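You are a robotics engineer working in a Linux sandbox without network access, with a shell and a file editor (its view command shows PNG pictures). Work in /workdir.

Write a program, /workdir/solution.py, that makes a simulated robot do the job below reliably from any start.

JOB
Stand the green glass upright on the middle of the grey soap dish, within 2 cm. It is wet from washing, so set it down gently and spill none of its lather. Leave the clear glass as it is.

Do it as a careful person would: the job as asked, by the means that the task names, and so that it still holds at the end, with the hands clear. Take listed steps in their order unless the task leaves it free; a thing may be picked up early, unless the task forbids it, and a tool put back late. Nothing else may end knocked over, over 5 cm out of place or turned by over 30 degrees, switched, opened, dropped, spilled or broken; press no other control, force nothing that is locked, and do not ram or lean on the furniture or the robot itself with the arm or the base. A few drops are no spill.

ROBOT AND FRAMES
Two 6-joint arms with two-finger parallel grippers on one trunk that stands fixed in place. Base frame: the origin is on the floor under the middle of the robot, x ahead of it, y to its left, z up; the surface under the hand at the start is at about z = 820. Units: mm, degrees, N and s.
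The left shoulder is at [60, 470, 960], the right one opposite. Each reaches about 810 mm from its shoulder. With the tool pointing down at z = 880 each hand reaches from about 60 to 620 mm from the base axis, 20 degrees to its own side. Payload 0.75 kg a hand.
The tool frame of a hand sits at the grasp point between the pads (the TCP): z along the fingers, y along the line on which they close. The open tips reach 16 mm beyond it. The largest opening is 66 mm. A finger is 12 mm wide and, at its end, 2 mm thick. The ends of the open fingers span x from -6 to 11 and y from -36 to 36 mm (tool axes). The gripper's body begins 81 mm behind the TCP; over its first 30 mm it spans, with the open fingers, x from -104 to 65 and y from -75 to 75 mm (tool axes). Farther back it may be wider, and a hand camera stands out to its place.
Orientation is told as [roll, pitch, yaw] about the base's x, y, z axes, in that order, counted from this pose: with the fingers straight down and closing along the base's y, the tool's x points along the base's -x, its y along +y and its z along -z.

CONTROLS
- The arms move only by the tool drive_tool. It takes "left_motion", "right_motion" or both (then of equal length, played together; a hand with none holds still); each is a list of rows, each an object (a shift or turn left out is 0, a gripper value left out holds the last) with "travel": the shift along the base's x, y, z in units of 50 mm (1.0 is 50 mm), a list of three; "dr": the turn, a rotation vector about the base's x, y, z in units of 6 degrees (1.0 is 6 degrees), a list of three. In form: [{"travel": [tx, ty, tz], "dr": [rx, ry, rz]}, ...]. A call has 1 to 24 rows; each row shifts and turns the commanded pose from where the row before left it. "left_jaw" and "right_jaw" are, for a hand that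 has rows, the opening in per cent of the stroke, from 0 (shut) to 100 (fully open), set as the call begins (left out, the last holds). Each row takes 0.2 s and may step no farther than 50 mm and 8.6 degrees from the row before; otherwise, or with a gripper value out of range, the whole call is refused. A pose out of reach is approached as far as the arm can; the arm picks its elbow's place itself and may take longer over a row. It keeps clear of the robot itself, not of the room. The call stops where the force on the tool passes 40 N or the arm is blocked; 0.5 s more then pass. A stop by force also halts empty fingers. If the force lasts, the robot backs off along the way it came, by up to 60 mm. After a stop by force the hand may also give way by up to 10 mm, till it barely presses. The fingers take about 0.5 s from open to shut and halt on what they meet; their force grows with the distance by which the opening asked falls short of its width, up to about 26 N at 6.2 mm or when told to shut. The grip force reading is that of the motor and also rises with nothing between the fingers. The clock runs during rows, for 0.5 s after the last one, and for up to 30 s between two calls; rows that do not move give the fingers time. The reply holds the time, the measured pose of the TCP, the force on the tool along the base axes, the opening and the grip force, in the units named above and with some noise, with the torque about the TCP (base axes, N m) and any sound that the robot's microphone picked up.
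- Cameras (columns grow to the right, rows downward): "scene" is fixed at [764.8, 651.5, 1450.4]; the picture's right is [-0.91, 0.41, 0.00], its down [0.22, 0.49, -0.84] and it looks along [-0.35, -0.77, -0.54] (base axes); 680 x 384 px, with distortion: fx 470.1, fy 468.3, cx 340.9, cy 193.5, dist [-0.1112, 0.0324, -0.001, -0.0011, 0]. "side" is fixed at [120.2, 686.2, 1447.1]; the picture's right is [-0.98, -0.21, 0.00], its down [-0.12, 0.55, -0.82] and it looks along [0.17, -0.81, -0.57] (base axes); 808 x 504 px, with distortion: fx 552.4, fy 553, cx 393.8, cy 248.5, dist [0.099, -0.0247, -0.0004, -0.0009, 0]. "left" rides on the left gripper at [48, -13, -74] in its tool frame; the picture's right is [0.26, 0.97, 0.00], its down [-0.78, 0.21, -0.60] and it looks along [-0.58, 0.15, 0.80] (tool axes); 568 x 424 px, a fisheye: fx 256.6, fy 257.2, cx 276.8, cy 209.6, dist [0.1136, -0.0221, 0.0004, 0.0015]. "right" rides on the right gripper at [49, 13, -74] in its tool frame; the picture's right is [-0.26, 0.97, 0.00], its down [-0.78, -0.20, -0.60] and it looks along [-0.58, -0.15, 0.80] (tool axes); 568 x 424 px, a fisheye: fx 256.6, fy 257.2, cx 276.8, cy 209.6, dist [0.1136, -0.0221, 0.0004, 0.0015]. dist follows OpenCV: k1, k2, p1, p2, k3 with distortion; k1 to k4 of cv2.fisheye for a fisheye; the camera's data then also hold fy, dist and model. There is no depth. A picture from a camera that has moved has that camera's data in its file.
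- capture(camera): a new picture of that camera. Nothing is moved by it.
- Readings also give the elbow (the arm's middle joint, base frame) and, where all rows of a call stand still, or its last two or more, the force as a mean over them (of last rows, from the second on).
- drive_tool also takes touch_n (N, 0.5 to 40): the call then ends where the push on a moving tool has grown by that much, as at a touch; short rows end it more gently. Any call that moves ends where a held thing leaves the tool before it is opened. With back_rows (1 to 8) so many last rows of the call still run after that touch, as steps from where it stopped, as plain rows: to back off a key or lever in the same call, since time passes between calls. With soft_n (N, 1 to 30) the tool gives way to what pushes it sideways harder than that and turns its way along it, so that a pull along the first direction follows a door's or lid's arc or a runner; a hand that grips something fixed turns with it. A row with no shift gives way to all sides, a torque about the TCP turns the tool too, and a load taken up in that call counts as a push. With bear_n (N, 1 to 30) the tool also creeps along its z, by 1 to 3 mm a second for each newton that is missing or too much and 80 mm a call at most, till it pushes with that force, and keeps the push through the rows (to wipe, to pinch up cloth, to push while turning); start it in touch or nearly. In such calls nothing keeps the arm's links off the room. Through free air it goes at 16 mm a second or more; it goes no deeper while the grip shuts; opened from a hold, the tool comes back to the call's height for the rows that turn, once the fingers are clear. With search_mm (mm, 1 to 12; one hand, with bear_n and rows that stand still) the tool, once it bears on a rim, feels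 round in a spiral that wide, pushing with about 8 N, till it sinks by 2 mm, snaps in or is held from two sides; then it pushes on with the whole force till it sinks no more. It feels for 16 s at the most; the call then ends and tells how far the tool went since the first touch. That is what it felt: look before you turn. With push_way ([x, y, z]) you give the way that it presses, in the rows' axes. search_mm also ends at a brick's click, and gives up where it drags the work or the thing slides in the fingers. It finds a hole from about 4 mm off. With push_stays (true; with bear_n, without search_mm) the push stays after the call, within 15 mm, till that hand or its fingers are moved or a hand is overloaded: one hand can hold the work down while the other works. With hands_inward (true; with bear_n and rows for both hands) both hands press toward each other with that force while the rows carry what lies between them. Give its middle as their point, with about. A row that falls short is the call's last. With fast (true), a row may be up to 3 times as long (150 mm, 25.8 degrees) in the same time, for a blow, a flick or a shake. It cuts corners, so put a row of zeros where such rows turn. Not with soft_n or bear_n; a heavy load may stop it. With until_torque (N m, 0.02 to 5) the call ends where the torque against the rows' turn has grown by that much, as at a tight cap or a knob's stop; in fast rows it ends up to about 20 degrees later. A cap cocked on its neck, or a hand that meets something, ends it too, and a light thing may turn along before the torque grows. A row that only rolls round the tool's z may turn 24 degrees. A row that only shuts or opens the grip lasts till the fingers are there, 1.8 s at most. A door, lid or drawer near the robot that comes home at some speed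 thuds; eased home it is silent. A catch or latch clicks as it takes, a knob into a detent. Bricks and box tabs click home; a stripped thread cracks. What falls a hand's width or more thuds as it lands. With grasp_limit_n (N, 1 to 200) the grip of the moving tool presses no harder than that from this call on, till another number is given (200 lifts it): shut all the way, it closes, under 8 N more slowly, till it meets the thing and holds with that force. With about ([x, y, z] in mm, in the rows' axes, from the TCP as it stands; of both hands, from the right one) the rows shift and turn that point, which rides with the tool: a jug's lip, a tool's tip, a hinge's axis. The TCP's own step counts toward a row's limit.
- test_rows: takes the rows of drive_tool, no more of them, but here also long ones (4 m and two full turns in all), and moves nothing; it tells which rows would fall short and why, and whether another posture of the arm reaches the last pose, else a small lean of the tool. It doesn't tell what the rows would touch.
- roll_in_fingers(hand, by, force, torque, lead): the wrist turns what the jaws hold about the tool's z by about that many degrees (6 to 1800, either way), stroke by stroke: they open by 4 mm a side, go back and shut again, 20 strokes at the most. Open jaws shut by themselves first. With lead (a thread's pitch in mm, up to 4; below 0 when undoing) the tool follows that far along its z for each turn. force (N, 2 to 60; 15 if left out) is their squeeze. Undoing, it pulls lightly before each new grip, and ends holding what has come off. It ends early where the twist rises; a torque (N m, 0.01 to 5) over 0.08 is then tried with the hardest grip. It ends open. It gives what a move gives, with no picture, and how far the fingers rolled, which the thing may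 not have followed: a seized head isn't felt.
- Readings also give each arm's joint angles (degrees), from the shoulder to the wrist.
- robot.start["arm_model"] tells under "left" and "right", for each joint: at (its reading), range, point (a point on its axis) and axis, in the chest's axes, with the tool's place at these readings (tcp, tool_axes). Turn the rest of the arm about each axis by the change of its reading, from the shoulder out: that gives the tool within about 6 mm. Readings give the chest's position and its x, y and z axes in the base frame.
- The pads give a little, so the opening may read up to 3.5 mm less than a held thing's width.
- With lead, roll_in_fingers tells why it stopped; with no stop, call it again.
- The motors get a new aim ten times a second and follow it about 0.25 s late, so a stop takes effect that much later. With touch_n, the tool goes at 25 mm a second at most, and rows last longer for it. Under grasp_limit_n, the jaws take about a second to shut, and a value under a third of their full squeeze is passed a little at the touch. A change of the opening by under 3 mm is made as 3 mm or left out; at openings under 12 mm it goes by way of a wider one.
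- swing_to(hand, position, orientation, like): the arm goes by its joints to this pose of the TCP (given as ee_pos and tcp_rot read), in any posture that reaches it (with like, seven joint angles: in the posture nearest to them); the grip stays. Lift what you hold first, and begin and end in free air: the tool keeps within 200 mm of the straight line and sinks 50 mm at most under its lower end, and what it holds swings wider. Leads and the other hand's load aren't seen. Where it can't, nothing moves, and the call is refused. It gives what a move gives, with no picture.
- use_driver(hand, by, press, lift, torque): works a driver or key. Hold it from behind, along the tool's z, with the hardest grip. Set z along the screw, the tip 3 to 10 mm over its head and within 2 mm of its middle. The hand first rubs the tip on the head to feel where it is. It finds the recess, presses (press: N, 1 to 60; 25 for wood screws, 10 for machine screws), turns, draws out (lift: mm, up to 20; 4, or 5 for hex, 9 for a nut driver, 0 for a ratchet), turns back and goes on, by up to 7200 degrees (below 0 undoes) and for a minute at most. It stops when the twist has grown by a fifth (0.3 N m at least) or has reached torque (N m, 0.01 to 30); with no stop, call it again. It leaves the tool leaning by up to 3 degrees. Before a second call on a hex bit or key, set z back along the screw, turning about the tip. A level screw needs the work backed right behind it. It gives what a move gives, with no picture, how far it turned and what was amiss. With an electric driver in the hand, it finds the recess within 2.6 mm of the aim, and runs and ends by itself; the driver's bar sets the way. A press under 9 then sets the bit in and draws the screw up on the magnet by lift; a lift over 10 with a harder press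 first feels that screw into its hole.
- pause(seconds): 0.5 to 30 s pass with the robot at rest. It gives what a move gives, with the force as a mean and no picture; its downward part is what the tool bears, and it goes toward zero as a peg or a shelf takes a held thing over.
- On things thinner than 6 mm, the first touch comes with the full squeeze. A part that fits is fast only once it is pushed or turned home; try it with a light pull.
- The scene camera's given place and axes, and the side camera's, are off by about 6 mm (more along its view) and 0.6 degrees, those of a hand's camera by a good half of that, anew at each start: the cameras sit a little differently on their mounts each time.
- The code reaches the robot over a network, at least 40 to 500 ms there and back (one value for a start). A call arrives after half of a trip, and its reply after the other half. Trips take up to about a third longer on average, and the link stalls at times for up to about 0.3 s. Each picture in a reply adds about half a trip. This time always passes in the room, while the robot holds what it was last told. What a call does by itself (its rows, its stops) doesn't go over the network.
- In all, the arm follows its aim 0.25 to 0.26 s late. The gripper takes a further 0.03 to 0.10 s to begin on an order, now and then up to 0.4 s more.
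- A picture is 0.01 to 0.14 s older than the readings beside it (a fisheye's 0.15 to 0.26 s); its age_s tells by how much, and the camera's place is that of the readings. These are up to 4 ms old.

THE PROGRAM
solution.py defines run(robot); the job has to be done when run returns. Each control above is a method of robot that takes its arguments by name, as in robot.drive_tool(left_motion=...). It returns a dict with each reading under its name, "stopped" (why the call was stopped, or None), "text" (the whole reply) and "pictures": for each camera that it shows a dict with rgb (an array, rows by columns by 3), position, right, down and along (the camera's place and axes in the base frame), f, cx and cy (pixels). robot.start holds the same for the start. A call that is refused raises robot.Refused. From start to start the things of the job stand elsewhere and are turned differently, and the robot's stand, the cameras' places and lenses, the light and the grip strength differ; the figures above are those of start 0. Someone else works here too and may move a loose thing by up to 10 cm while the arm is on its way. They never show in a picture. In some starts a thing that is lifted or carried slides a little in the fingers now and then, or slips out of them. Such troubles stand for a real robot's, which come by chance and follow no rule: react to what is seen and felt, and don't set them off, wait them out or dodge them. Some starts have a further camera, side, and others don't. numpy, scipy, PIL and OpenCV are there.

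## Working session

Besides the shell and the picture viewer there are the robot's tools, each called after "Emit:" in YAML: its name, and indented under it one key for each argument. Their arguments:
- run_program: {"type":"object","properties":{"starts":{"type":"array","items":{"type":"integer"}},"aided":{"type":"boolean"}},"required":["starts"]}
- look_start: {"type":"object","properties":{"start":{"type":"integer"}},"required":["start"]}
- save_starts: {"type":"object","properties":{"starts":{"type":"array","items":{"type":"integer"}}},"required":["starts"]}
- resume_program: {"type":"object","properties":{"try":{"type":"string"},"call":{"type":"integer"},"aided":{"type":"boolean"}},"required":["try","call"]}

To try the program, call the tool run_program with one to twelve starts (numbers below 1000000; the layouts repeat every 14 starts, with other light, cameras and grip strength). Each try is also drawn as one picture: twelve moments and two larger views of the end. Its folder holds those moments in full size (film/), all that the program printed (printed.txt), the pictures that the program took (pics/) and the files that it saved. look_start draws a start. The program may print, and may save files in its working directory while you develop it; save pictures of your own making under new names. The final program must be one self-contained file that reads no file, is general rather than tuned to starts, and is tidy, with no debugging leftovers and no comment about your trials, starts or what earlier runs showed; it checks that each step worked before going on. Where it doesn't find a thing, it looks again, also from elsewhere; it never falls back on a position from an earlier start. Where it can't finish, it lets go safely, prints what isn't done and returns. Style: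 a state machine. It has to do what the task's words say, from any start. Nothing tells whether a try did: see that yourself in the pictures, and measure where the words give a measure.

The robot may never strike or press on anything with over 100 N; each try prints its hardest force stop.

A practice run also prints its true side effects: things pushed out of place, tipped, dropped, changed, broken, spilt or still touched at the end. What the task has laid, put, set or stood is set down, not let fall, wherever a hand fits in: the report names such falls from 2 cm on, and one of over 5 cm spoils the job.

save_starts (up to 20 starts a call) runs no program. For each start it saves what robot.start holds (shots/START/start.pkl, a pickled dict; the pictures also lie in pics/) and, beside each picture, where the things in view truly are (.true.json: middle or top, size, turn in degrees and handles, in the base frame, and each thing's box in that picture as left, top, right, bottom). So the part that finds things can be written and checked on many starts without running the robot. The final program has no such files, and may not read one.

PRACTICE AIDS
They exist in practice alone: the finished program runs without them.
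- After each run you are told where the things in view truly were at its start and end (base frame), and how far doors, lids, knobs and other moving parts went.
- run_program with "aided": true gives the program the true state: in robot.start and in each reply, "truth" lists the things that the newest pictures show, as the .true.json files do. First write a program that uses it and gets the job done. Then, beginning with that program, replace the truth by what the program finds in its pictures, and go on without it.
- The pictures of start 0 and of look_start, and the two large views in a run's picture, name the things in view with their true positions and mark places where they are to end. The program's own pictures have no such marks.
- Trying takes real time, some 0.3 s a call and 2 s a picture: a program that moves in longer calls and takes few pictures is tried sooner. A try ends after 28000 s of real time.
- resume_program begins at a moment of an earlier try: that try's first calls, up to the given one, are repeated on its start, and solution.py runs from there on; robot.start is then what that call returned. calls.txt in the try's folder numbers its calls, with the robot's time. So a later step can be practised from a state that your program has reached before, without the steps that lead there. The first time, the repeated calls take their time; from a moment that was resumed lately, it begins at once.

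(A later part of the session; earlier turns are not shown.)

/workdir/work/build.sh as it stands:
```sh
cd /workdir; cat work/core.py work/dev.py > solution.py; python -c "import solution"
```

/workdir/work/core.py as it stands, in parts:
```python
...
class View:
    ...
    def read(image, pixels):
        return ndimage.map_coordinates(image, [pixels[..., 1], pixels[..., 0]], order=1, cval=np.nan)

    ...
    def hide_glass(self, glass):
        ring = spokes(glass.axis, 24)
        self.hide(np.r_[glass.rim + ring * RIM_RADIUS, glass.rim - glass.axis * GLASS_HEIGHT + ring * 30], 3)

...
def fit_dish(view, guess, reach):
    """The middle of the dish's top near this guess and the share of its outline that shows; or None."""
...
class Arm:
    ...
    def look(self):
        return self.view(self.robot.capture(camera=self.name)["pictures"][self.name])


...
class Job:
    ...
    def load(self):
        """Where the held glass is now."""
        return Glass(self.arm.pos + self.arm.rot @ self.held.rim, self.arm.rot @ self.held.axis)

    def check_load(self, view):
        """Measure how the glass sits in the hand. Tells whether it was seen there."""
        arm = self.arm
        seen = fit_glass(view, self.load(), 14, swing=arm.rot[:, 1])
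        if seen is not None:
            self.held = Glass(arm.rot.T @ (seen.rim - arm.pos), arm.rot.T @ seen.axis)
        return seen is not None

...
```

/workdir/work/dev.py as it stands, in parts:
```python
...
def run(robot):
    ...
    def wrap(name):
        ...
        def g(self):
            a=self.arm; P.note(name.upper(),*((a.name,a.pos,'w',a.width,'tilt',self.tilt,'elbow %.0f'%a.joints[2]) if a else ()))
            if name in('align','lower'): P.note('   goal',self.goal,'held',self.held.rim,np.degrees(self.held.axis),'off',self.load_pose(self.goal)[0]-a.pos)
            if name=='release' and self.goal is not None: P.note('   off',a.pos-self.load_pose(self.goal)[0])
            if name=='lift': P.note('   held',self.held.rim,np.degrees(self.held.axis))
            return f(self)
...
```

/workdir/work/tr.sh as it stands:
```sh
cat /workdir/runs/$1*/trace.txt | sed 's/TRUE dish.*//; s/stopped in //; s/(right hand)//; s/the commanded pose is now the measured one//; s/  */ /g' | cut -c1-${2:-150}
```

View /workdir/work/o.png

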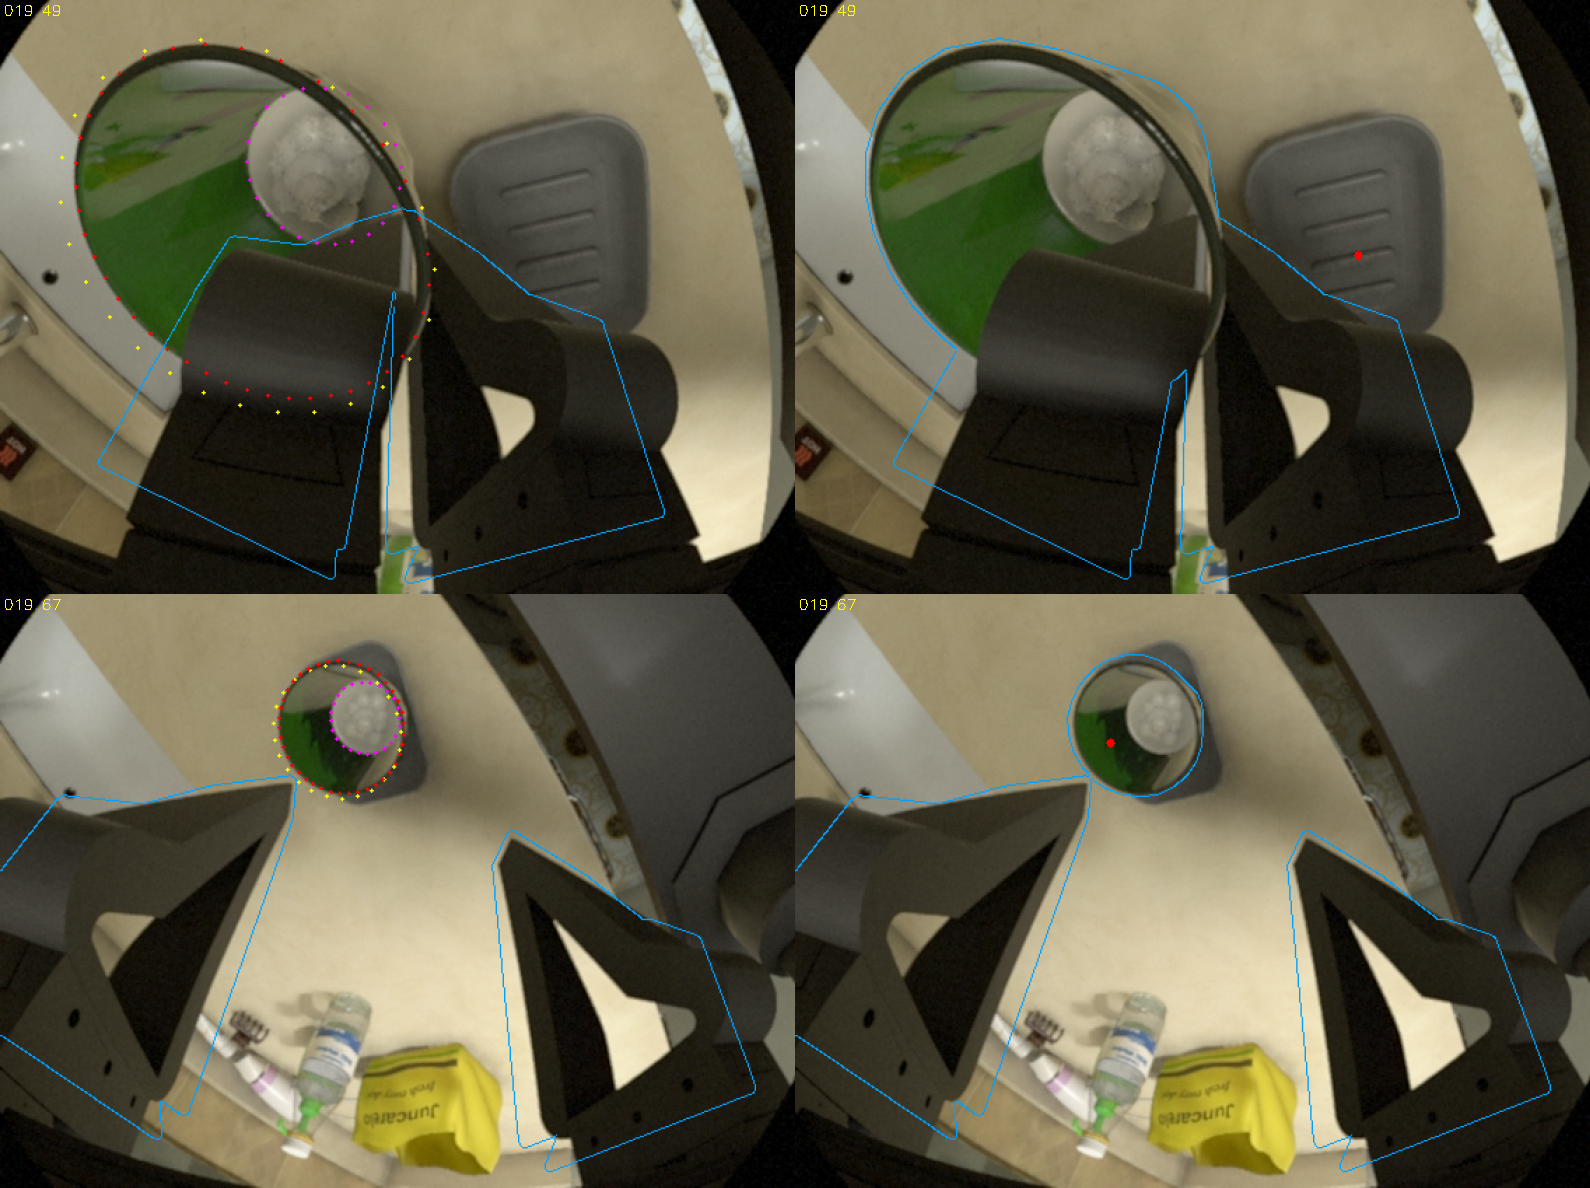

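```bash
cd /workdir/work; cp core.py core_v2.py; cp dev.py dev_v2.py
python - <<'E'
s=open('dev.py').read()
s=s.replace("""            if name=='lift': P.note""","""            if name=='lower' and self.for_dish:
                v=a.look(); self_held=self.held; self.check_load(v); v.hide_glass(self.load()); self.held=self_held; fit_dish(v,self.dish,30)
            if name=='lift': P.note""")
open('dev.py','w').write(s)
E
sh build.sh
```

```text
(no output)
```

Emit:
run_program:
  starts: [11,12,15,17,20,27]
  aided: true

```text
start 11: the program ran to its end; ended at 157 s after 107 calls; force stops 0; side effects: none; picture: runs/020_start11/film.png
truly, at the start (base frame, mm): glass middle [731.0, -375.0, 857.0], turned -164.0 degrees; soap dish middle [305.0, 147.0, 832.0], turned 67.0 degrees; microfibre cloth middle [534.0, -427.0, 827.0], its own corners [[467.0, -348.0, 821.0], [465.0, -361.0, 823.0], [461.0, -359.0, 827.0], [472.0, -351.0, 831.0]], 27% lying open
truly, at the end (base frame, mm): glass middle [313.0, 142.0, 867.0], turned -125.0 degrees; soap dish middle [308.0, 145.0, 832.0], turned 66.0 degrees; white lid middle [585.0, 445.0, 1030.0], turned -60.0 degrees; water bottle middle [585.0, 445.0, 926.0], turned -60.0 degrees; microfibre cloth middle [534.0, -427.0, 827.0], its own corners [[467.0, -348.0, 821.0], [465.0, -361.0, 823.0], [461.0, -359.0, 827.0], [472.0, -351.0, 831.0]], 27% lying open; dish soap pump middle [673.0, 499.0, 991.0], slid to -0.0 (shut 0.0, open 15.0); top right drawer middle [431.0, 420.0, 664.0], slid to 0.0 (shut 0.0, open 380.0); notice card middle [477.0, -620.0, 820.0], turned -90.0 degrees
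truly, parts that move: dish soap pump slides from 0 (shut) to 15 (open) mm: -0 at the start, -0 to -0 on the way, -0 at the end; top right drawer slides from 0 (shut) to 380 (open) mm: 0 at the start, 0 to 0 on the way, 0 at the end; tap lever turns from 0 (shut) to 25 (open) degrees: -0 at the start, -0 to -0 on the way, -0 at the end; drain stopper turns from 0 (shut) to 90 (open) degrees: 90 at the start, 90 to 90 on the way, 90 at the end; temperature lever turns from -45 (shut) to 45 (open) degrees: -3 at the start, -3 to -3 on the way, -3 at the end; foam soap pump slides from 0 (shut) to 15 (open) mm: -0 at the start, -0 to -0 on the way, -0 at the end; socket lid turns from 0 (shut) to 100 (open) degrees: -0 at the start, -0 to -0 on the way, -0 at the end
The green glass stands on the soap dish, 8 mm from its middle.

start 12: the program ran to its end; ended at 168 s after 119 calls; force stops 0; side effects: none; picture: runs/020_start12/film.png
truly, at the start (base frame, mm): glass middle [667.0, -365.0, 857.0], turned -92.0 degrees; soap dish middle [297.0, 150.0, 832.0], turned -27.0 degrees; microfibre cloth middle [534.0, -427.0, 827.0], its own corners [[467.0, -348.0, 821.0], [465.0, -361.0, 823.0], [461.0, -359.0, 827.0], [472.0, -351.0, 831.0]], 27% lying open
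truly, at the end (base frame, mm): glass middle [307.0, 151.0, 867.0], turned -66.0 degrees; soap dish middle [297.0, 150.0, 832.0], turned -27.0 degrees; white lid middle [585.0, 445.0, 1030.0], turned -60.0 degrees; water bottle middle [585.0, 445.0, 926.0], turned -60.0 degrees; microfibre cloth middle [534.0, -427.0, 827.0], its own corners [[467.0, -348.0, 821.0], [465.0, -361.0, 823.0], [461.0, -359.0, 827.0], [472.0, -351.0, 831.0]], 27% lying open; dish soap pump middle [673.0, 499.0, 991.0], slid to -0.0 (shut 0.0, open 15.0); top right drawer middle [431.0, 420.0, 664.0], slid to 0.0 (shut 0.0, open 380.0); notice card middle [477.0, -620.0, 820.0], turned -90.0 degrees
truly, parts that move: dish soap pump slides from 0 (shut) to 15 (open) mm: -0 at the start, -0 to -0 on the way, -0 at the end; top right drawer slides from 0 (shut) to 380 (open) mm: 0 at the start, 0 to 0 on the way, 0 at the end; foam soap pump slides from 0 (shut) to 15 (open) mm: -0 at the start, -0 to -0 on the way, -0 at the end; socket lid turns from 0 (shut) to 100 (open) degrees: -0 at the start, -0 to -0 on the way, -0 at the end; tap lever turns from 0 (shut) to 25 (open) degrees: -0 at the start, -0 to -0 on the way, -0 at the end; temperature lever turns from -45 (shut) to 45 (open) degrees: -3 at the start, -3 to -3 on the way, -3 at the end; drain stopper turns from 0 (shut) to 90 (open) degrees: 90 at the start, 90 to 90 on the way, 90 at the end
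The green glass stands on the soap dish, 10 mm from its middle.

start 15: the program ran to its end; ended at 102 s after 56 calls; force stops 0; side effects: none; picture: runs/020_start15/film.png
truly, at the start (base frame, mm): glass middle [686.0, -400.0, 857.0], turned 21.0 degrees; soap dish middle [320.0, 156.0, 832.0], turned 82.0 degrees; microfibre cloth middle [534.0, -427.0, 827.0], its own corners [[467.0, -348.0, 821.0], [465.0, -361.0, 823.0], [461.0, -359.0, 827.0], [472.0, -351.0, 831.0]], 27% lying open; glass middle [685.0, -512.0, 862.0], turned -90.0 degrees; notice card middle [477.0, -620.0, 820.0], turned -90.0 degrees
truly, at the end (base frame, mm): glass middle [311.0, 153.0, 867.0], turned 65.0 degrees; soap dish middle [319.0, 156.0, 832.0], turned 82.0 degrees; white lid middle [585.0, 445.0, 1030.0], turned -60.0 degrees; water bottle middle [585.0, 445.0, 926.0], turned -60.0 degrees; microfibre cloth middle [534.0, -427.0, 827.0], its own corners [[467.0, -348.0, 821.0], [465.0, -361.0, 823.0], [461.0, -359.0, 827.0], [472.0, -351.0, 831.0]], 27% lying open; dish soap pump middle [673.0, 499.0, 991.0], slid to -0.0 (shut 0.0, open 15.0); top right drawer middle [431.0, 420.0, 664.0], slid to 0.0 (shut 0.0, open 380.0); notice card middle [477.0, -620.0, 820.0], turned -90.0 degrees
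truly, parts that move: dish soap pump slides from 0 (shut) to 15 (open) mm: -0 at the start, -0 to -0 on the way, -0 at the end; top right drawer slides from 0 (shut) to 380 (open) mm: 0 at the start, 0 to 0 on the way, 0 at the end; foam soap pump slides from 0 (shut) to 15 (open) mm: -0 at the start, -0 to -0 on the way, -0 at the end; socket lid turns from 0 (shut) to 100 (open) degrees: -0 at the start, -0 to -0 on the way, -0 at the end; tap lever turns from 0 (shut) to 25 (open) degrees: -0 at the start, -0 to -0 on the way, -0 at the end; temperature lever turns from -45 (shut) to 45 (open) degrees: -3 at the start, -3 to -3 on the way, -3 at the end; drain stopper turns from 0 (shut) to 90 (open) degrees: 90 at the start, 90 to 90 on the way, 90 at the end
The green glass stands on the soap dish, 8 mm from its middle.

start 17: the program ran to its end; ended at 84 s after 54 calls; force stops 0; side effects: none; picture: runs/020_start17/film.png
truly, at the start (base frame, mm): glass middle [710.0, -373.0, 857.0], turned 57.0 degrees; soap dish middle [340.0, 200.0, 832.0], turned 180.0 degrees; microfibre cloth middle [534.0, -427.0, 827.0], its own corners [[467.0, -348.0, 821.0], [465.0, -361.0, 823.0], [461.0, -359.0, 827.0], [472.0, -351.0, 831.0]], 27% lying open; white lid middle [585.0, 445.0, 1030.0], turned -60.0 degrees
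truly, at the end (base frame, mm): glass middle [340.0, 199.0, 867.0], turned 121.0 degrees; soap dish middle [340.0, 200.0, 832.0], turned 180.0 degrees; white lid middle [585.0, 445.0, 1030.0], turned -60.0 degrees; water bottle middle [585.0, 445.0, 926.0], turned -60.0 degrees; microfibre cloth middle [534.0, -427.0, 827.0], its own corners [[467.0, -348.0, 821.0], [465.0, -361.0, 823.0], [461.0, -359.0, 827.0], [472.0, -351.0, 831.0]], 27% lying open; dish soap pump middle [673.0, 499.0, 991.0], slid to -0.0 (shut 0.0, open 15.0); top right drawer middle [431.0, 420.0, 664.0], slid to 0.0 (shut 0.0, open 380.0); notice card middle [477.0, -620.0, 820.0], turned -90.0 degrees
truly, parts that move: dish soap pump slides from 0 (shut) to 15 (open) mm: -0 at the start, -0 to -0 on the way, -0 at the end; foam soap pump slides from 0 (shut) to 15 (open) mm: -0 at the start, -0 to -0 on the way, -0 at the end; socket lid turns from 0 (shut) to 100 (open) degrees: -0 at the start, -0 to -0 on the way, -0 at the end; tap lever turns from 0 (shut) to 25 (open) degrees: -0 at the start, -0 to -0 on the way, -0 at the end; temperature lever turns from -45 (shut) to 45 (open) degrees: -3 at the start, -3 to -3 on the way, -3 at the end; drain stopper turns from 0 (shut) to 90 (open) degrees: 90 at the start, 90 to 90 on the way, 90 at the end; top right drawer slides from 0 (shut) to 380 (open) mm: 0 at the start, 0 to 0 on the way, 0 at the end
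The green glass stands on the soap dish, 1 mm from its middle.

start 20: the program ran to its end; ended at 174 s after 106 calls; force stops 2, the hardest at 40 N; side effects: none; picture: runs/020_start20/film.png
truly, at the start (base frame, mm): glass middle [786.0, -393.0, 857.0], turned -138.0 degrees; soap dish middle [422.0, 159.0, 832.0], turned -126.0 degrees; microfibre cloth middle [534.0, -427.0, 827.0], its own corners [[467.0, -348.0, 821.0], [465.0, -361.0, 823.0], [461.0, -359.0, 827.0], [472.0, -351.0, 831.0]], 27% lying open; white lid middle [585.0, 445.0, 1030.0], turned -60.0 degrees; water bottle middle [585.0, 445.0, 926.0], turned -60.0 degrees
truly, at the end (base frame, mm): glass middle [425.0, 161.0, 867.0], turned -63.0 degrees; soap dish middle [422.0, 159.0, 832.0], turned -126.0 degrees; white lid middle [585.0, 445.0, 1030.0], turned -60.0 degrees; water bottle middle [585.0, 445.0, 926.0], turned -60.0 degrees; microfibre cloth middle [534.0, -427.0, 827.0], its own corners [[467.0, -348.0, 821.0], [465.0, -361.0, 823.0], [461.0, -359.0, 827.0], [472.0, -351.0, 831.0]], 27% lying open; dish soap pump middle [673.0, 499.0, 991.0], slid to -0.0 (shut 0.0, open 15.0); notice card middle [477.0, -620.0, 820.0], turned -90.0 degrees
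truly, parts that move: dish soap pump slides from 0 (shut) to 15 (open) mm: -0 at the start, -0 to -0 on the way, -0 at the end; tap lever turns from 0 (shut) to 25 (open) degrees: -0 at the start, -0 to -0 on the way, -0 at the end; temperature lever turns from -45 (shut) to 45 (open) degrees: -3 at the start, -3 to -3 on the way, -3 at the end; drain stopper turns from 0 (shut) to 90 (open) degrees: 90 at the start, 90 to 90 on the way, 90 at the end; foam soap pump slides from 0 (shut) to 15 (open) mm: -0 at the start, -0 to -0 on the way, -0 at the end; socket lid turns from 0 (shut) to 100 (open) degrees: -0 at the start, -0 to -0 on the way, -0 at the end
The green glass stands on the soap dish, 2 mm from its middle.

start 27: the program ran to its end; ended at 113 s after 76 calls; force stops 0; side effects: none; picture: runs/020_start27/film.png
truly, at the start (base frame, mm): glass middle [761.0, -395.0, 857.0], turned -89.0 degrees; soap dish middle [367.0, 212.0, 832.0], turned 107.0 degrees; microfibre cloth middle [534.0, -427.0, 827.0], its own corners [[467.0, -348.0, 821.0], [465.0, -361.0, 823.0], [461.0, -359.0, 827.0], [472.0, -351.0, 831.0]], 27% lying open; white lid middle [585.0, 445.0, 1030.0], turned -60.0 degrees; water bottle middle [585.0, 445.0, 926.0], turned -60.0 degrees
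truly, at the end (base frame, mm): glass middle [361.0, 206.0, 867.0], turned -22.0 degrees; soap dish middle [367.0, 212.0, 832.0], turned 107.0 degrees; white lid middle [585.0, 445.0, 1030.0], turned -60.0 degrees; water bottle middle [585.0, 445.0, 926.0], turned -60.0 degrees; microfibre cloth middle [534.0, -427.0, 827.0], its own corners [[467.0, -348.0, 821.0], [465.0, -361.0, 823.0], [461.0, -359.0, 827.0], [472.0, -351.0, 831.0]], 27% lying open; dish soap pump middle [673.0, 499.0, 991.0], slid to -0.0 (shut 0.0, open 15.0); notice card middle [477.0, -620.0, 820.0], turned -90.0 degrees
truly, parts that move: dish soap pump slides from 0 (shut) to 15 (open) mm: -0 at the start, -0 to -0 on the way, -0 at the end; tap lever turns from 0 (shut) to 25 (open) degrees: -0 at the start, -0 to -0 on the way, -0 at the end; drain stopper turns from 0 (shut) to 90 (open) degrees: 90 at the start, 90 to 90 on the way, 90 at the end; temperature lever turns from -45 (shut) to 45 (open) degrees: -3 at the start, -3 to -3 on the way, -3 at the end; foam soap pump slides from 0 (shut) to 15 (open) mm: -0 at the start, -0 to -0 on the way, -0 at the end; socket lid turns from 0 (shut) to 100 (open) degrees: -0 at the start, -0 to -0 on the way, -0 at the end
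The green glass stands on the soap dish, 9 mm from its middle.
```

```bash
cd /workdir/work; sh tr.sh 020_start11 150 | grep -v '^ *[0-9.]* goal' | cut -c1-130
```

```text
 0.0 SURVEY
 0.0 PLAN
 4.1 APPROACH right [ 353.6 -223.2 1066.3] w 66.0 tilt 25 elbow 83
 11.8 cap 4 right TRUE glass [731.0, -375.0, 857.0] tilt 0 
 11.8 glass q0.91 mid [ 728.9 -376.3 849.7] axis [ 2. -2.9] d [10.2 15.8 -7.4]
 11.8 PLAN right [ 658.3 -389.9 942.2] w 36.0 tilt 25 elbow 62
 11.8 APPROACH right [ 658.3 -389.9 942.2] w 36.0 tilt 30 elbow 62
 13.8 cap 7 right TRUE glass [731.0, -375.0, 857.0] tilt 0 
 13.8 glass q0.89 mid [ 729.3 -375.9 847.7] axis [ 1.8 -3. ] d [ 0.3 0.4 -2. ]
 13.8 HOVER right [ 664.1 -373.5 946.2] w 36.0 tilt 30 elbow 68
 15.9 cap 10 right TRUE glass [731.0, -375.0, 857.0] tilt 0 
 15.9 glass q0.90 mid [ 730. -376.7 848.9] axis [ 2.1 -3.2] d [ 0.9 -1. 1.2]
 15.9 STRADDLE right [ 681.4 -365.6 918.7] w 36.0 tilt 30 elbow 64
 18.9 cap 13 right TRUE glass [731.0, -375.0, 857.0] tilt 0 
 18.9 glass q0.86 mid [ 731.2 -378.6 850.4] axis [ 2.8 -3.4] d [ 1.7 -2. 1.4]
 20.5 GRIP right [ 710.8 -356.3 872.3] w 36.0 tilt 30 elbow 54
 22.8 LIFT right [ 710.7 -355.6 872.5] w 7.9 tilt 30 elbow 54
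 22.8 held [ 1.6 35.9 -8.1] [ 26.7 17.6 -47.6]
 24.3 cap 18 right TRUE glass [733.0, -377.0, 867.0] tilt 5 
 24.3 glass q0.77 mid [ 732.2 -380.4 860.1] axis [ 0.6 -1.1] d [ 0.3 -1.2 3.4]
 24.3 ALIGN right [ 709.8 -355.2 879.3] w 7.8 tilt 30 elbow 53
 28.0 LOWER right [ 678.7 -357.3 885.3] w 7.8 tilt 30 elbow 65
 33.6 RELEASE right [ 681.1 -355.8 872.4] w 7.7 tilt 30 elbow 66
 33.6 off [1.5 1.3 1.9]
 38.5 PLAN right [ 642.3 -379.3 955.5] w 36.7 tilt 30 elbow 75
 38.5 APPROACH right [ 642.3 -379.3 955.5] w 36.7 tilt 15 elbow 75
 40.3 cap 31 right TRUE glass [708.0, -378.0, 857.0] tilt 0 
 40.3 glass q0.92 mid [ 703.8 -378. 849.9] axis [ 2.2 -2.5] d [ 1.3 2.4 -2.8]
 40.3 HOVER right [ 648.2 -376.7 953.6] w 36.7 tilt 15 elbow 55
 42.5 cap 34 right TRUE glass [708.0, -378.0, 857.0] tilt 0 
 42.5 glass q0.95 mid [ 705.4 -379.7 850.3] axis [ 2.2 -2.6] d [ 1.7 -1.7 0.5]
 42.5 STRADDLE right [ 659.7 -373.4 919.5] w 36.7 tilt 15 elbow 54
 45.5 cap 37 right TRUE glass [708.0, -378.0, 857.0] tilt 0 
 45.5 glass q0.83 mid [ 708. -382.5 850.2] axis [ 2.2 -1.6] d [ 2.5 -2.2 -0.1]
 47.1 GRIP right [ 677.5 -368.7 864.4] w 36.7 tilt 15 elbow 50
 49.9 LIFT right [ 678.2 -368.7 866.3] w 4.7 tilt 15 elbow 49
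 49.9 held [ 3.8 39.3 -15.6] [ 13.9 14.3 -53.7]
 52.6 cap 42 right TRUE glass [711.0, -379.0, 902.0] tilt 5 
 52.6 glass q0.78 mid [ 711.3 -382.4 895.4] axis [-2.5 -0.1] d [-1.5 1.4 1.9]
 52.6 CARRY right [ 678.9 -368.9 908.4] w 4.7 tilt 15 elbow 41
 58.9 cap 45 right TRUE glass [394.0, -31.0, 911.0] tilt 2 
 58.9 glass q0.77 mid [397.4 -39.6 903.9] axis [0. 1.4] d [ 0.6 1.1 -1.5]
 58.9 ALIGN right [364.1 -51.9 920.1] w 4.7 tilt 15 elbow 83
 61.8 LOWER right [363.7 -52.3 916.1] w 4.7 tilt 15 elbow 84
 72.5 RELEASE right [365.4 -51.3 868. ] w 4.7 tilt 15 elbow 88
 72.5 off [ 1.1 1.7 -5.6]
 77.3 PLAN right [364.7 -78.1 958.8] w 36.7 tilt 15 elbow 85
 81.2 APPROACH left [ 300.7 310. 1068.1] w 66.0 tilt 0 elbow 103
 84.3 cap 63 left TRUE glass [395.0, -29.0, 857.0] tilt 0 
 84.3 glass q0.94 mid [396.5 -30.8 853.1] axis [-2.3 -0.8] d [-4.1 7.5 1.3]
 84.3 HOVER left [366.1 6.7 938.9] w 36.0 tilt 0 elbow 62
 86.0 cap 66 left TRUE glass [395.0, -29.0, 857.0] tilt 0 
 86.0 glass q0.93 mid [395.7 -31. 852.7] axis [-2.2 -0.7] d [-0.7 -0.1 -0.4]
 86.0 STRADDLE left [369.3 7.3 923. ] w 36.0 tilt 0 elbow 66
 89.0 cap 69 left TRUE glass [395.0, -29.0, 857.0] tilt 0 
 89.0 glass q0.88 mid [394.3 -31.5 852.8] axis [-2.6 -1.1] d [-1.7 -0.7 0.1]
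 91.7 GRIP left [373.6 -3.7 868.7] w 36.0 tilt 0 elbow 66
 93.9 LIFT left [374.1 -4.8 870.1] w 4.2 tilt 0 elbow 66
 93.9 held [ -0.2 -38.1 -14.5] [ 2.6 -11.4 -56.1]
 96.4 cap 75 left TRUE glass [395.0, -35.0, 900.0] tilt 2 
 96.4 glass q0.84 mid [392.2 -34.9 898.3] axis [-1.6 -0.9] d [-2.4 -1.3 2.2]
 96.4 CARRY left [374.6 -5.5 912.1] w 4.2 tilt 0 elbow 61
 96.4 SIGHT left [374.6 -5.5 912.1] w 4.2 tilt 0 elbow 61
 99.2 cap 78 left TRUE glass [357.0, 46.0, 909.0] tilt 3 
 99.2 glass q0.84 mid [355. 44.8 905.5] axis [-3. 1.] d [ 0.4 -0.5 -1.3]
 99.2 dish [313. 151.8 837.3] share 0.51
 99.2 CARRY left [335.8 75.3 919.9] w 4.2 tilt 0 elbow 91
 99.2 SIGHT left [335.8 75.3 919.9] w 4.2 tilt 0 elbow 91
 101.3 cap 82 left TRUE glass [369.0, 62.0, 903.0] tilt 2 
 101.3 glass q0.80 mid [368.1 60.6 899.3] axis [-2.9 0.2] d [ 0.2 -0.3 -0.4]
 101.3 dish [311.9 152.3 837.7] share 0.61
 101.3 ALIGN left [347.5 90.4 914.7] w 4.2 tilt 0 elbow 93
 106.7 LOWER left [290.2 182.2 914.8] w 4.2 tilt 0 elbow 118
 106.7 cap 88 left TRUE glass [313.0, 154.0, 903.0] tilt 2 
 106.7 glass q0.81 mid [312.1 152.7 899.3] axis [-3. -0.1] d [-0. -0.2 -0.3]
 106.7 dish NONE
 115.5 RELEASE left [293. 183.2 878.9] w 4.2 tilt 0 elbow 122
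 115.5 off [ 1.2 -0.1 -2.5]
 120.4 VERIFY left [280.7 195.2 972.3] w 36.1 tilt 0 elbow 117
 122.0 cap 102 left TRUE glass [317.0, 155.0, 867.0] tilt 0 
 122.0 glass q0.55 mid [322.7 155.9 863.3] axis [-4. -0.9] d [ 7.4 0.9 -0.6]
 122.0 dish [312.6 148.4 834.7] share 0.56
 122.0 PLAN left [ 262.7 200.1 1044.5] w 66.0 tilt 0 elbow 107
 122.0 APPROACH left [ 262.7 200.1 1044.5] w 66.0 tilt 0 elbow 107
 124.3 cap 106 left TRUE glass [317.0, 155.0, 867.0] tilt 0 
 124.3 glass q0.84 mid [318.7 155.4 862.3] axis [-2.7 -1.2] d [-3.2 -0.7 -0.9]
 124.3 HOVER left [286.3 198.7 962.1] w 38.0 tilt 0 elbow 116
 126.4 cap 109 left TRUE glass [317.0, 155.0, 867.0] tilt 0 
 126.4 glass q0.81 mid [318.2 153.7 862.1] axis [-2.4 -0.8] d [-0.3 -1.4 -0.2]
 126.4 STRADDLE left [286.7 190.8 932. ] w 38.0 tilt 0 elbow 118
 129.3 cap 112 left TRUE glass [317.0, 155.0, 867.0] tilt 0 
 129.3 glass q0.78 mid [316.5 152.8 863. ] axis [-2. -1.3] d [-1.4 -1.2 0.8]
 130.9 GRIP left [293.2 178.6 877.4] w 38.0 tilt 0 elbow 121
 133.8 LIFT left [294.1 178.8 877.7] w 4.2 tilt 0 elbow 121
 133.8 held [ -0.6 -38.7 -15.8] [ 2.2 -11.7 -56.1]
 136.0 cap 117 left TRUE glass [317.0, 148.0, 907.0] tilt 3 
 136.0 glass q0.71 mid [313.7 149.1 906.3] axis [-1. 1.1] d [-4.7 -0.6 4.3]
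 136.0 CARRY left [296. 177.1 916.2] w 4.2 tilt 0 elbow 117
 136.0 ALIGN left [296. 177.1 916.2] w 4.2 tilt 0 elbow 117
 138.9 LOWER left [288.4 174.7 909.1] w 4.2 tilt 0 elbow 117
 138.9 cap 121 left TRUE glass [309.0, 146.0, 900.0] tilt 2 
 138.9 glass q0.77 mid [307.8 144.3 896.7] axis [-3. 0.5] d [ 0.7 -1.3 -2.2]
 138.9 dish NONE
 146.7 RELEASE left [289.3 172.6 876.6] w 4.2 tilt 0 elbow 120
 146.7 off [ 0.8 -1.4 0.3]
 151.6 VERIFY left [277.5 183.2 969.6] w 36.1 tilt 0 elbow 115
 153.3 cap 134 left TRUE glass [313.0, 142.0, 867.0] tilt 0 
 153.3 glass q0.55 mid [319.7 142. 860.8] axis [-4.2 -1.6] d [11.7 -3.5 -5.8]
 153.3 dish [315. 147.3 838.3] share 0.64
 153.3 FINISH left [ 255.7 191.7 1048.7] w 66.0 tilt 0 elbow 106
 156.9 END
```

```bash
cd /workdir/work; sh tr.sh 020_start12 150 | grep -v '^ *[0-9.]* goal' | cut -c1-130
```

```text
 0.0 SURVEY
 0.0 PLAN
 4.3 APPROACH right [ 348.4 -231.9 1037.1] w 66.0 tilt 0 elbow 90
 9.0 cap 3 right TRUE glass [667.0, -365.0, 857.0] tilt 0 
 9.0 glass q0.84 mid [ 665.7 -366.4 849.9] axis [-1.1 4.5] d [ 5. 6.5 -7.3]
 9.0 HOVER right [ 607.5 -380.3 949.7] w 36.0 tilt 0 elbow 61
 11.2 cap 6 right TRUE glass [667.0, -365.0, 857.0] tilt 0 
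 11.2 glass q0.88 mid [ 666.3 -364.7 850.9] axis [-1.1 4.6] d [0.7 1.8 1. ]
 11.2 STRADDLE right [ 618.6 -372. 921.3] w 36.0 tilt 0 elbow 62
 14.3 cap 9 right TRUE glass [667.0, -365.0, 857.0] tilt 0 
 14.3 glass q0.86 mid [ 666.4 -360.2 851.4] axis [-0.8 4.6] d [0.2 4.5 0.5]
 16.1 GRIP right [ 631.6 -363.9 863.3] w 36.0 tilt 0 elbow 61
 18.4 LIFT right [ 631.8 -363.6 863.4] w 3.0 tilt 0 elbow 61
 18.4 held [ 0.5 39.5 -18.2] [ 4.7 11.8 -55.9]
 20.9 cap 14 right TRUE glass [667.0, -361.0, 902.0] tilt 3 
 20.9 glass q0.65 mid [ 664.5 -356.6 896.1] axis [-1.1 3. ] d [-1.4 1.8 2. ]
 20.9 CARRY right [ 630.8 -363.3 906.4] w 3.1 tilt 0 elbow 56
 27.0 cap 17 right TRUE glass [415.0, -21.0, 905.0] tilt 5 
 27.0 glass q0.68 mid [414.3 -19.3 899.6] axis [-1. -2.1] d [ 2.4 0.3 -4.3]
 27.0 ALIGN right [392.7 -49.3 914. ] w 2.8 tilt 0 elbow 74
 29.0 LOWER right [390.3 -52.4 914.2] w 2.6 tilt 0 elbow 74
 38.6 RELEASE right [390.2 -50.1 868.6] w 2.6 tilt 0 elbow 77
 38.6 off [-0.6 1.7 -4. ]
 43.5 PLAN right [374.4 -58.3 962.6] w 36.6 tilt 0 elbow 74
 46.6 APPROACH left [ 297.5 311.7 1068.9] w 66.0 tilt 0 elbow 104
 49.7 cap 33 left TRUE glass [413.0, -23.0, 857.0] tilt 0 
 49.7 glass q0.88 mid [415.8 -32.6 854.9] axis [-4.4 1.1] d [ 2.5 -11.8 1.6]
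 49.7 HOVER left [376.5 24.5 935.1] w 36.0 tilt 0 elbow 66
 51.8 cap 36 left TRUE glass [413.0, -23.0, 857.0] tilt 0 
 51.8 glass q0.95 mid [415.3 -32.4 854.5] axis [-4. 1.] d [-0.3 0.1 -0.4]
 51.8 STRADDLE left [385.9 6. 925.4] w 36.0 tilt 0 elbow 62
 54.9 cap 39 left TRUE glass [413.0, -23.0, 857.0] tilt 0 
 54.9 glass q0.88 mid [411.3 -31.3 854.1] axis [-4.3 0.8] d [-4.2 0.9 -0.4]
 56.7 GRIP left [387.2 -2.8 867.8] w 36.0 tilt 0 elbow 63
 59.0 LIFT left [386.9 0. 865.5] w 4.5 tilt 0 elbow 64
 59.0 held [ -1.4 -39.3 -16.5] [ 3.1 -8.7 -56.6]
 61.5 cap 44 left TRUE glass [407.0, -22.0, 900.0] tilt 1 
 61.5 glass q0.82 mid [405. -30.4 897.3] axis [-4. -0.8] d [-4.6 -2. 3. ]
 61.5 CARRY left [385.4 -0.6 908.6] w 4.4 tilt 0 elbow 59
 61.5 SIGHT left [385.4 -0.6 908.6] w 4.4 tilt 0 elbow 59
 65.0 cap 47 left TRUE glass [341.0, 54.0, 897.0] tilt 1 
 65.0 glass q0.64 mid [341.5 45.5 894.2] axis [-5.6 -0.7] d [ 1.4 -4. -10.3]
 65.0 dish [310.2 144. 880.7] share 0.35
 65.0 CARRY left [320.9 79.3 914.8] w 4.0 tilt 0 elbow 95
 65.0 SIGHT left [320.9 79.3 914.8] w 4.0 tilt 0 elbow 95
 67.2 cap 51 left TRUE glass [363.0, 58.0, 901.0] tilt 2 
 67.2 glass q0.84 mid [361.7 50.1 897.8] axis [-2.7 1.5] d [-0.4 1.2 0.2]
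 67.2 dish NONE
 67.2 cap 54 scene TRUE glass [363.0, 58.0, 901.0] tilt 2 
 67.2 cap 55 right TRUE glass [363.0, 58.0, 901.0] tilt 2 
 67.2 cap 56 left TRUE glass [363.0, 58.0, 901.0] tilt 2 
 67.2 cap 57 side TRUE glass [363.0, 58.0, 901.0] tilt 2 
 67.2 CARRY left [341.9 83.2 918.6] w 4.0 tilt 0 elbow 92
 67.2 SIGHT left [341.9 83.2 918.6] w 4.0 tilt 0 elbow 92
 70.7 cap 59 left TRUE glass [343.0, 58.0, 905.0] tilt 1 
 70.7 glass q0.85 mid [341.4 48.6 901.6] axis [-3.3 1.4] d [-0. 0.1 0.1]
 70.7 dish NONE
 70.7 ALIGN left [322.4 82.4 922.2] w 4.0 tilt 0 elbow 94
 75.0 LOWER left [393.2 10.6 919.4] w 4.1 tilt 0 elbow 61
 83.5 RELEASE left [395. 13.8 874.6] w 4.0 tilt 0 elbow 67
 83.5 off [ 1.3 1. -3.3]
 88.4 PLAN left [384.3 28.6 968.9] w 36.0 tilt 0 elbow 64
 88.4 APPROACH left [384.3 28.6 968.9] w 36.0 tilt 0 elbow 64
 89.7 cap 75 left TRUE glass [416.0, -12.0, 857.0] tilt 0 
 89.7 glass q0.91 mid [420.2 -21.5 854.8] axis [-4.5 1. ] d [ 4.2 -2.3 0.9]
 89.7 HOVER left [381.1 24.3 953.7] w 36.0 tilt 0 elbow 65
 91.9 cap 78 left TRUE glass [416.0, -12.0, 857.0] tilt 0 
 91.9 glass q0.96 mid [418.5 -21.1 854.4] axis [-4.2 1. ] d [-1.6 0.4 -0.4]
 91.9 STRADDLE left [390. 15.5 926.6] w 36.0 tilt 0 elbow 64
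 94.9 cap 81 left TRUE glass [416.0, -12.0, 857.0] tilt 0 
 94.9 glass q0.91 mid [414.5 -20.1 854.1] axis [-4.5 0.7] d [-4.2 0.7 -0.3]
 96.8 GRIP left [390.6 8.6 867.5] w 36.0 tilt 0 elbow 66
 99.1 LIFT left [391.6 7. 871.1] w 3.3 tilt 0 elbow 66
 99.1 held [ -0.2 -39.4 -16.8] [ 3.8 -8.5 -56.5]
 101.6 cap 86 left TRUE glass [413.0, -18.0, 903.0] tilt 3 
 101.6 glass q0.82 mid [408.9 -24. 903.1] axis [-3.7 1.1] d [-6.9 -0.3 1.5]
 101.6 CARRY left [392.7 5.5 915.2] w 3.1 tilt 0 elbow 60
 101.6 SIGHT left [392.7 5.5 915.2] w 3.1 tilt 0 elbow 60
 104.5 cap 89 left TRUE glass [346.0, 54.0, 906.0] tilt 3 
 104.5 glass q0.88 mid [343.8 46.7 904.7] axis [-4.3 3.2] d [ 1.5 -1.3 -2.6]
 104.5 dish [301.9 144. 832.3] share 0.54
 104.5 CARRY left [326.8 79. 918.8] w 2.9 tilt 0 elbow 93
 104.5 SIGHT left [326.8 79. 918.8] w 2.9 tilt 0 elbow 93
 106.4 cap 93 left TRUE glass [358.0, 58.0, 900.0] tilt 2 
 106.4 glass q0.83 mid [354.8 51.5 898.3] axis [-3.4 2.2] d [-0.2 0.5 0.5]
 106.4 dish NONE
 106.4 cap 96 scene TRUE glass [358.0, 58.0, 900.0] tilt 2 
 106.4 cap 97 right TRUE glass [358.0, 58.0, 900.0] tilt 2 
 106.4 cap 98 left TRUE glass [358.0, 58.0, 900.0] tilt 2 
 106.4 cap 99 side TRUE glass [358.0, 58.0, 900.0] tilt 2 
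 106.4 CARRY left [337.9 82.5 912.8] w 2.9 tilt 0 elbow 92
 106.4 SIGHT left [337.9 82.5 912.8] w 2.9 tilt 0 elbow 92
 109.6 cap 101 left TRUE glass [344.0, 60.0, 900.0] tilt 2 
 109.6 glass q0.84 mid [341.2 51.6 897.7] axis [-5.1 2.6] d [ 0.3 -0.8 -0.9]
 109.6 dish NONE
 109.6 ALIGN left [323.6 84.1 912.6] w 2.9 tilt 0 elbow 95
 113.8 LOWER left [395.4 13. 912.5] w 2.9 tilt 0 elbow 61
 121.2 RELEASE left [393.7 11.8 872.4] w 2.8 tilt 0 elbow 66
 121.2 off [-0.7 -0.6 -0. ]
 126.1 PLAN left [384.1 19.5 971.2] w 36.7 tilt 0 elbow 60
 126.1 APPROACH left [384.1 19.5 971.2] w 36.7 tilt 0 elbow 60
 127.4 cap 116 left TRUE glass [412.0, -17.0, 857.0] tilt 0 
 127.4 glass q0.89 mid [416.2 -27.4 855. ] axis [-4.6 1.2] d [ 3.9 -8.1 -2.2]
 127.4 HOVER left [376.1 25.3 959.9] w 36.7 tilt 0 elbow 66
 129.6 cap 119 left TRUE glass [412.0, -17.0, 857.0] tilt 0 
 129.6 glass q0.94 mid [413.7 -26.5 854.5] axis [-4.2 1.1] d [-2.3 0.8 -0.5]
 129.6 STRADDLE left [386.7 9.8 922.9] w 36.7 tilt 0 elbow 63
 132.4 cap 122 left TRUE glass [412.0, -17.0, 857.0] tilt 0 
 132.4 glass q0.91 mid [410.1 -25.6 854. ] axis [-4.2 0.7] d [-3.6 0.7 -0.5]
 134.0 GRIP left [387.5 3. 868.2] w 36.7 tilt 0 elbow 65
 136.9 LIFT left [388.5 4.6 868.2] w 3.5 tilt 0 elbow 66
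 136.9 held [ -0.1 -38.6 -16.1] [ 3. -8.9 -56.5]
 139.4 cap 127 left TRUE glass [411.0, -18.0, 902.0] tilt 1 
 139.4 glass q0.87 mid [408.9 -26.6 898.3] axis [-3.9 0.7] d [-1.8 -1.3 0.2]
 139.4 CARRY left [388.4 3.6 912.6] w 3.5 tilt 0 elbow 61
 139.4 SIGHT left [388.4 3.6 912.6] w 3.5 tilt 0 elbow 61
 142.2 cap 130 left TRUE glass [345.0, 59.0, 907.0] tilt 0 
 142.2 glass q0.85 mid [342.7 50.5 904.2] axis [-3.8 1.2] d [ 0.3 -0.1 -0.1]
 142.2 dish [301.4 144.6 830.9] share 0.56
 142.2 CARRY left [322.8 81.2 918.1] w 3.5 tilt 0 elbow 94
 142.2 SIGHT left [322.8 81.2 918.1] w 3.5 tilt 0 elbow 94
 144.1 cap 134 left TRUE glass [354.0, 60.0, 899.0] tilt 1 
 144.1 glass q0.85 mid [351.5 52. 896.7] axis [-3.7 0.7] d [-0.2 0.4 0.3]
 144.1 dish [300.8 144.7 831.1] share 0.57
 144.1 ALIGN left [331.2 81.8 910.6] w 3.5 tilt 0 elbow 93
 148.3 LOWER left [282.4 174.3 910.9] w 3.5 tilt 0 elbow 118
 148.3 cap 139 left TRUE glass [305.0, 152.0, 899.0] tilt 1 
 148.3 glass q0.84 mid [304.4 143.7 896. ] axis [-3.7 0.5] d [ 0.6 -0.7 -0.7]
 148.3 dish [299.1 141. 836.4] share 0.47
 157.2 RELEASE left [283.9 174.3 878.2] w 3.5 tilt 0 elbow 121
 157.2 off [ 0.8 0.4 -1.7]
 162.1 VERIFY left [274.5 184. 973.4] w 36.5 tilt 0 elbow 115
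 163.8 cap 153 left TRUE glass [307.0, 151.0, 867.0] tilt 0 
 163.8 glass q0.75 mid [318.1 140.8 866.3] axis [-5.2 1. ] d [12. -4.1 1.7]
 163.8 dish [310.1 138.9 837.8] share 0.50
 163.8 FINISH left [ 250.6 194. 1046.9] w 66.0 tilt 0 elbow 107
 167.5 END
```

```bash
cd /workdir/work; python rep.py 020_start12 dish 0.75
```

```text
10
```

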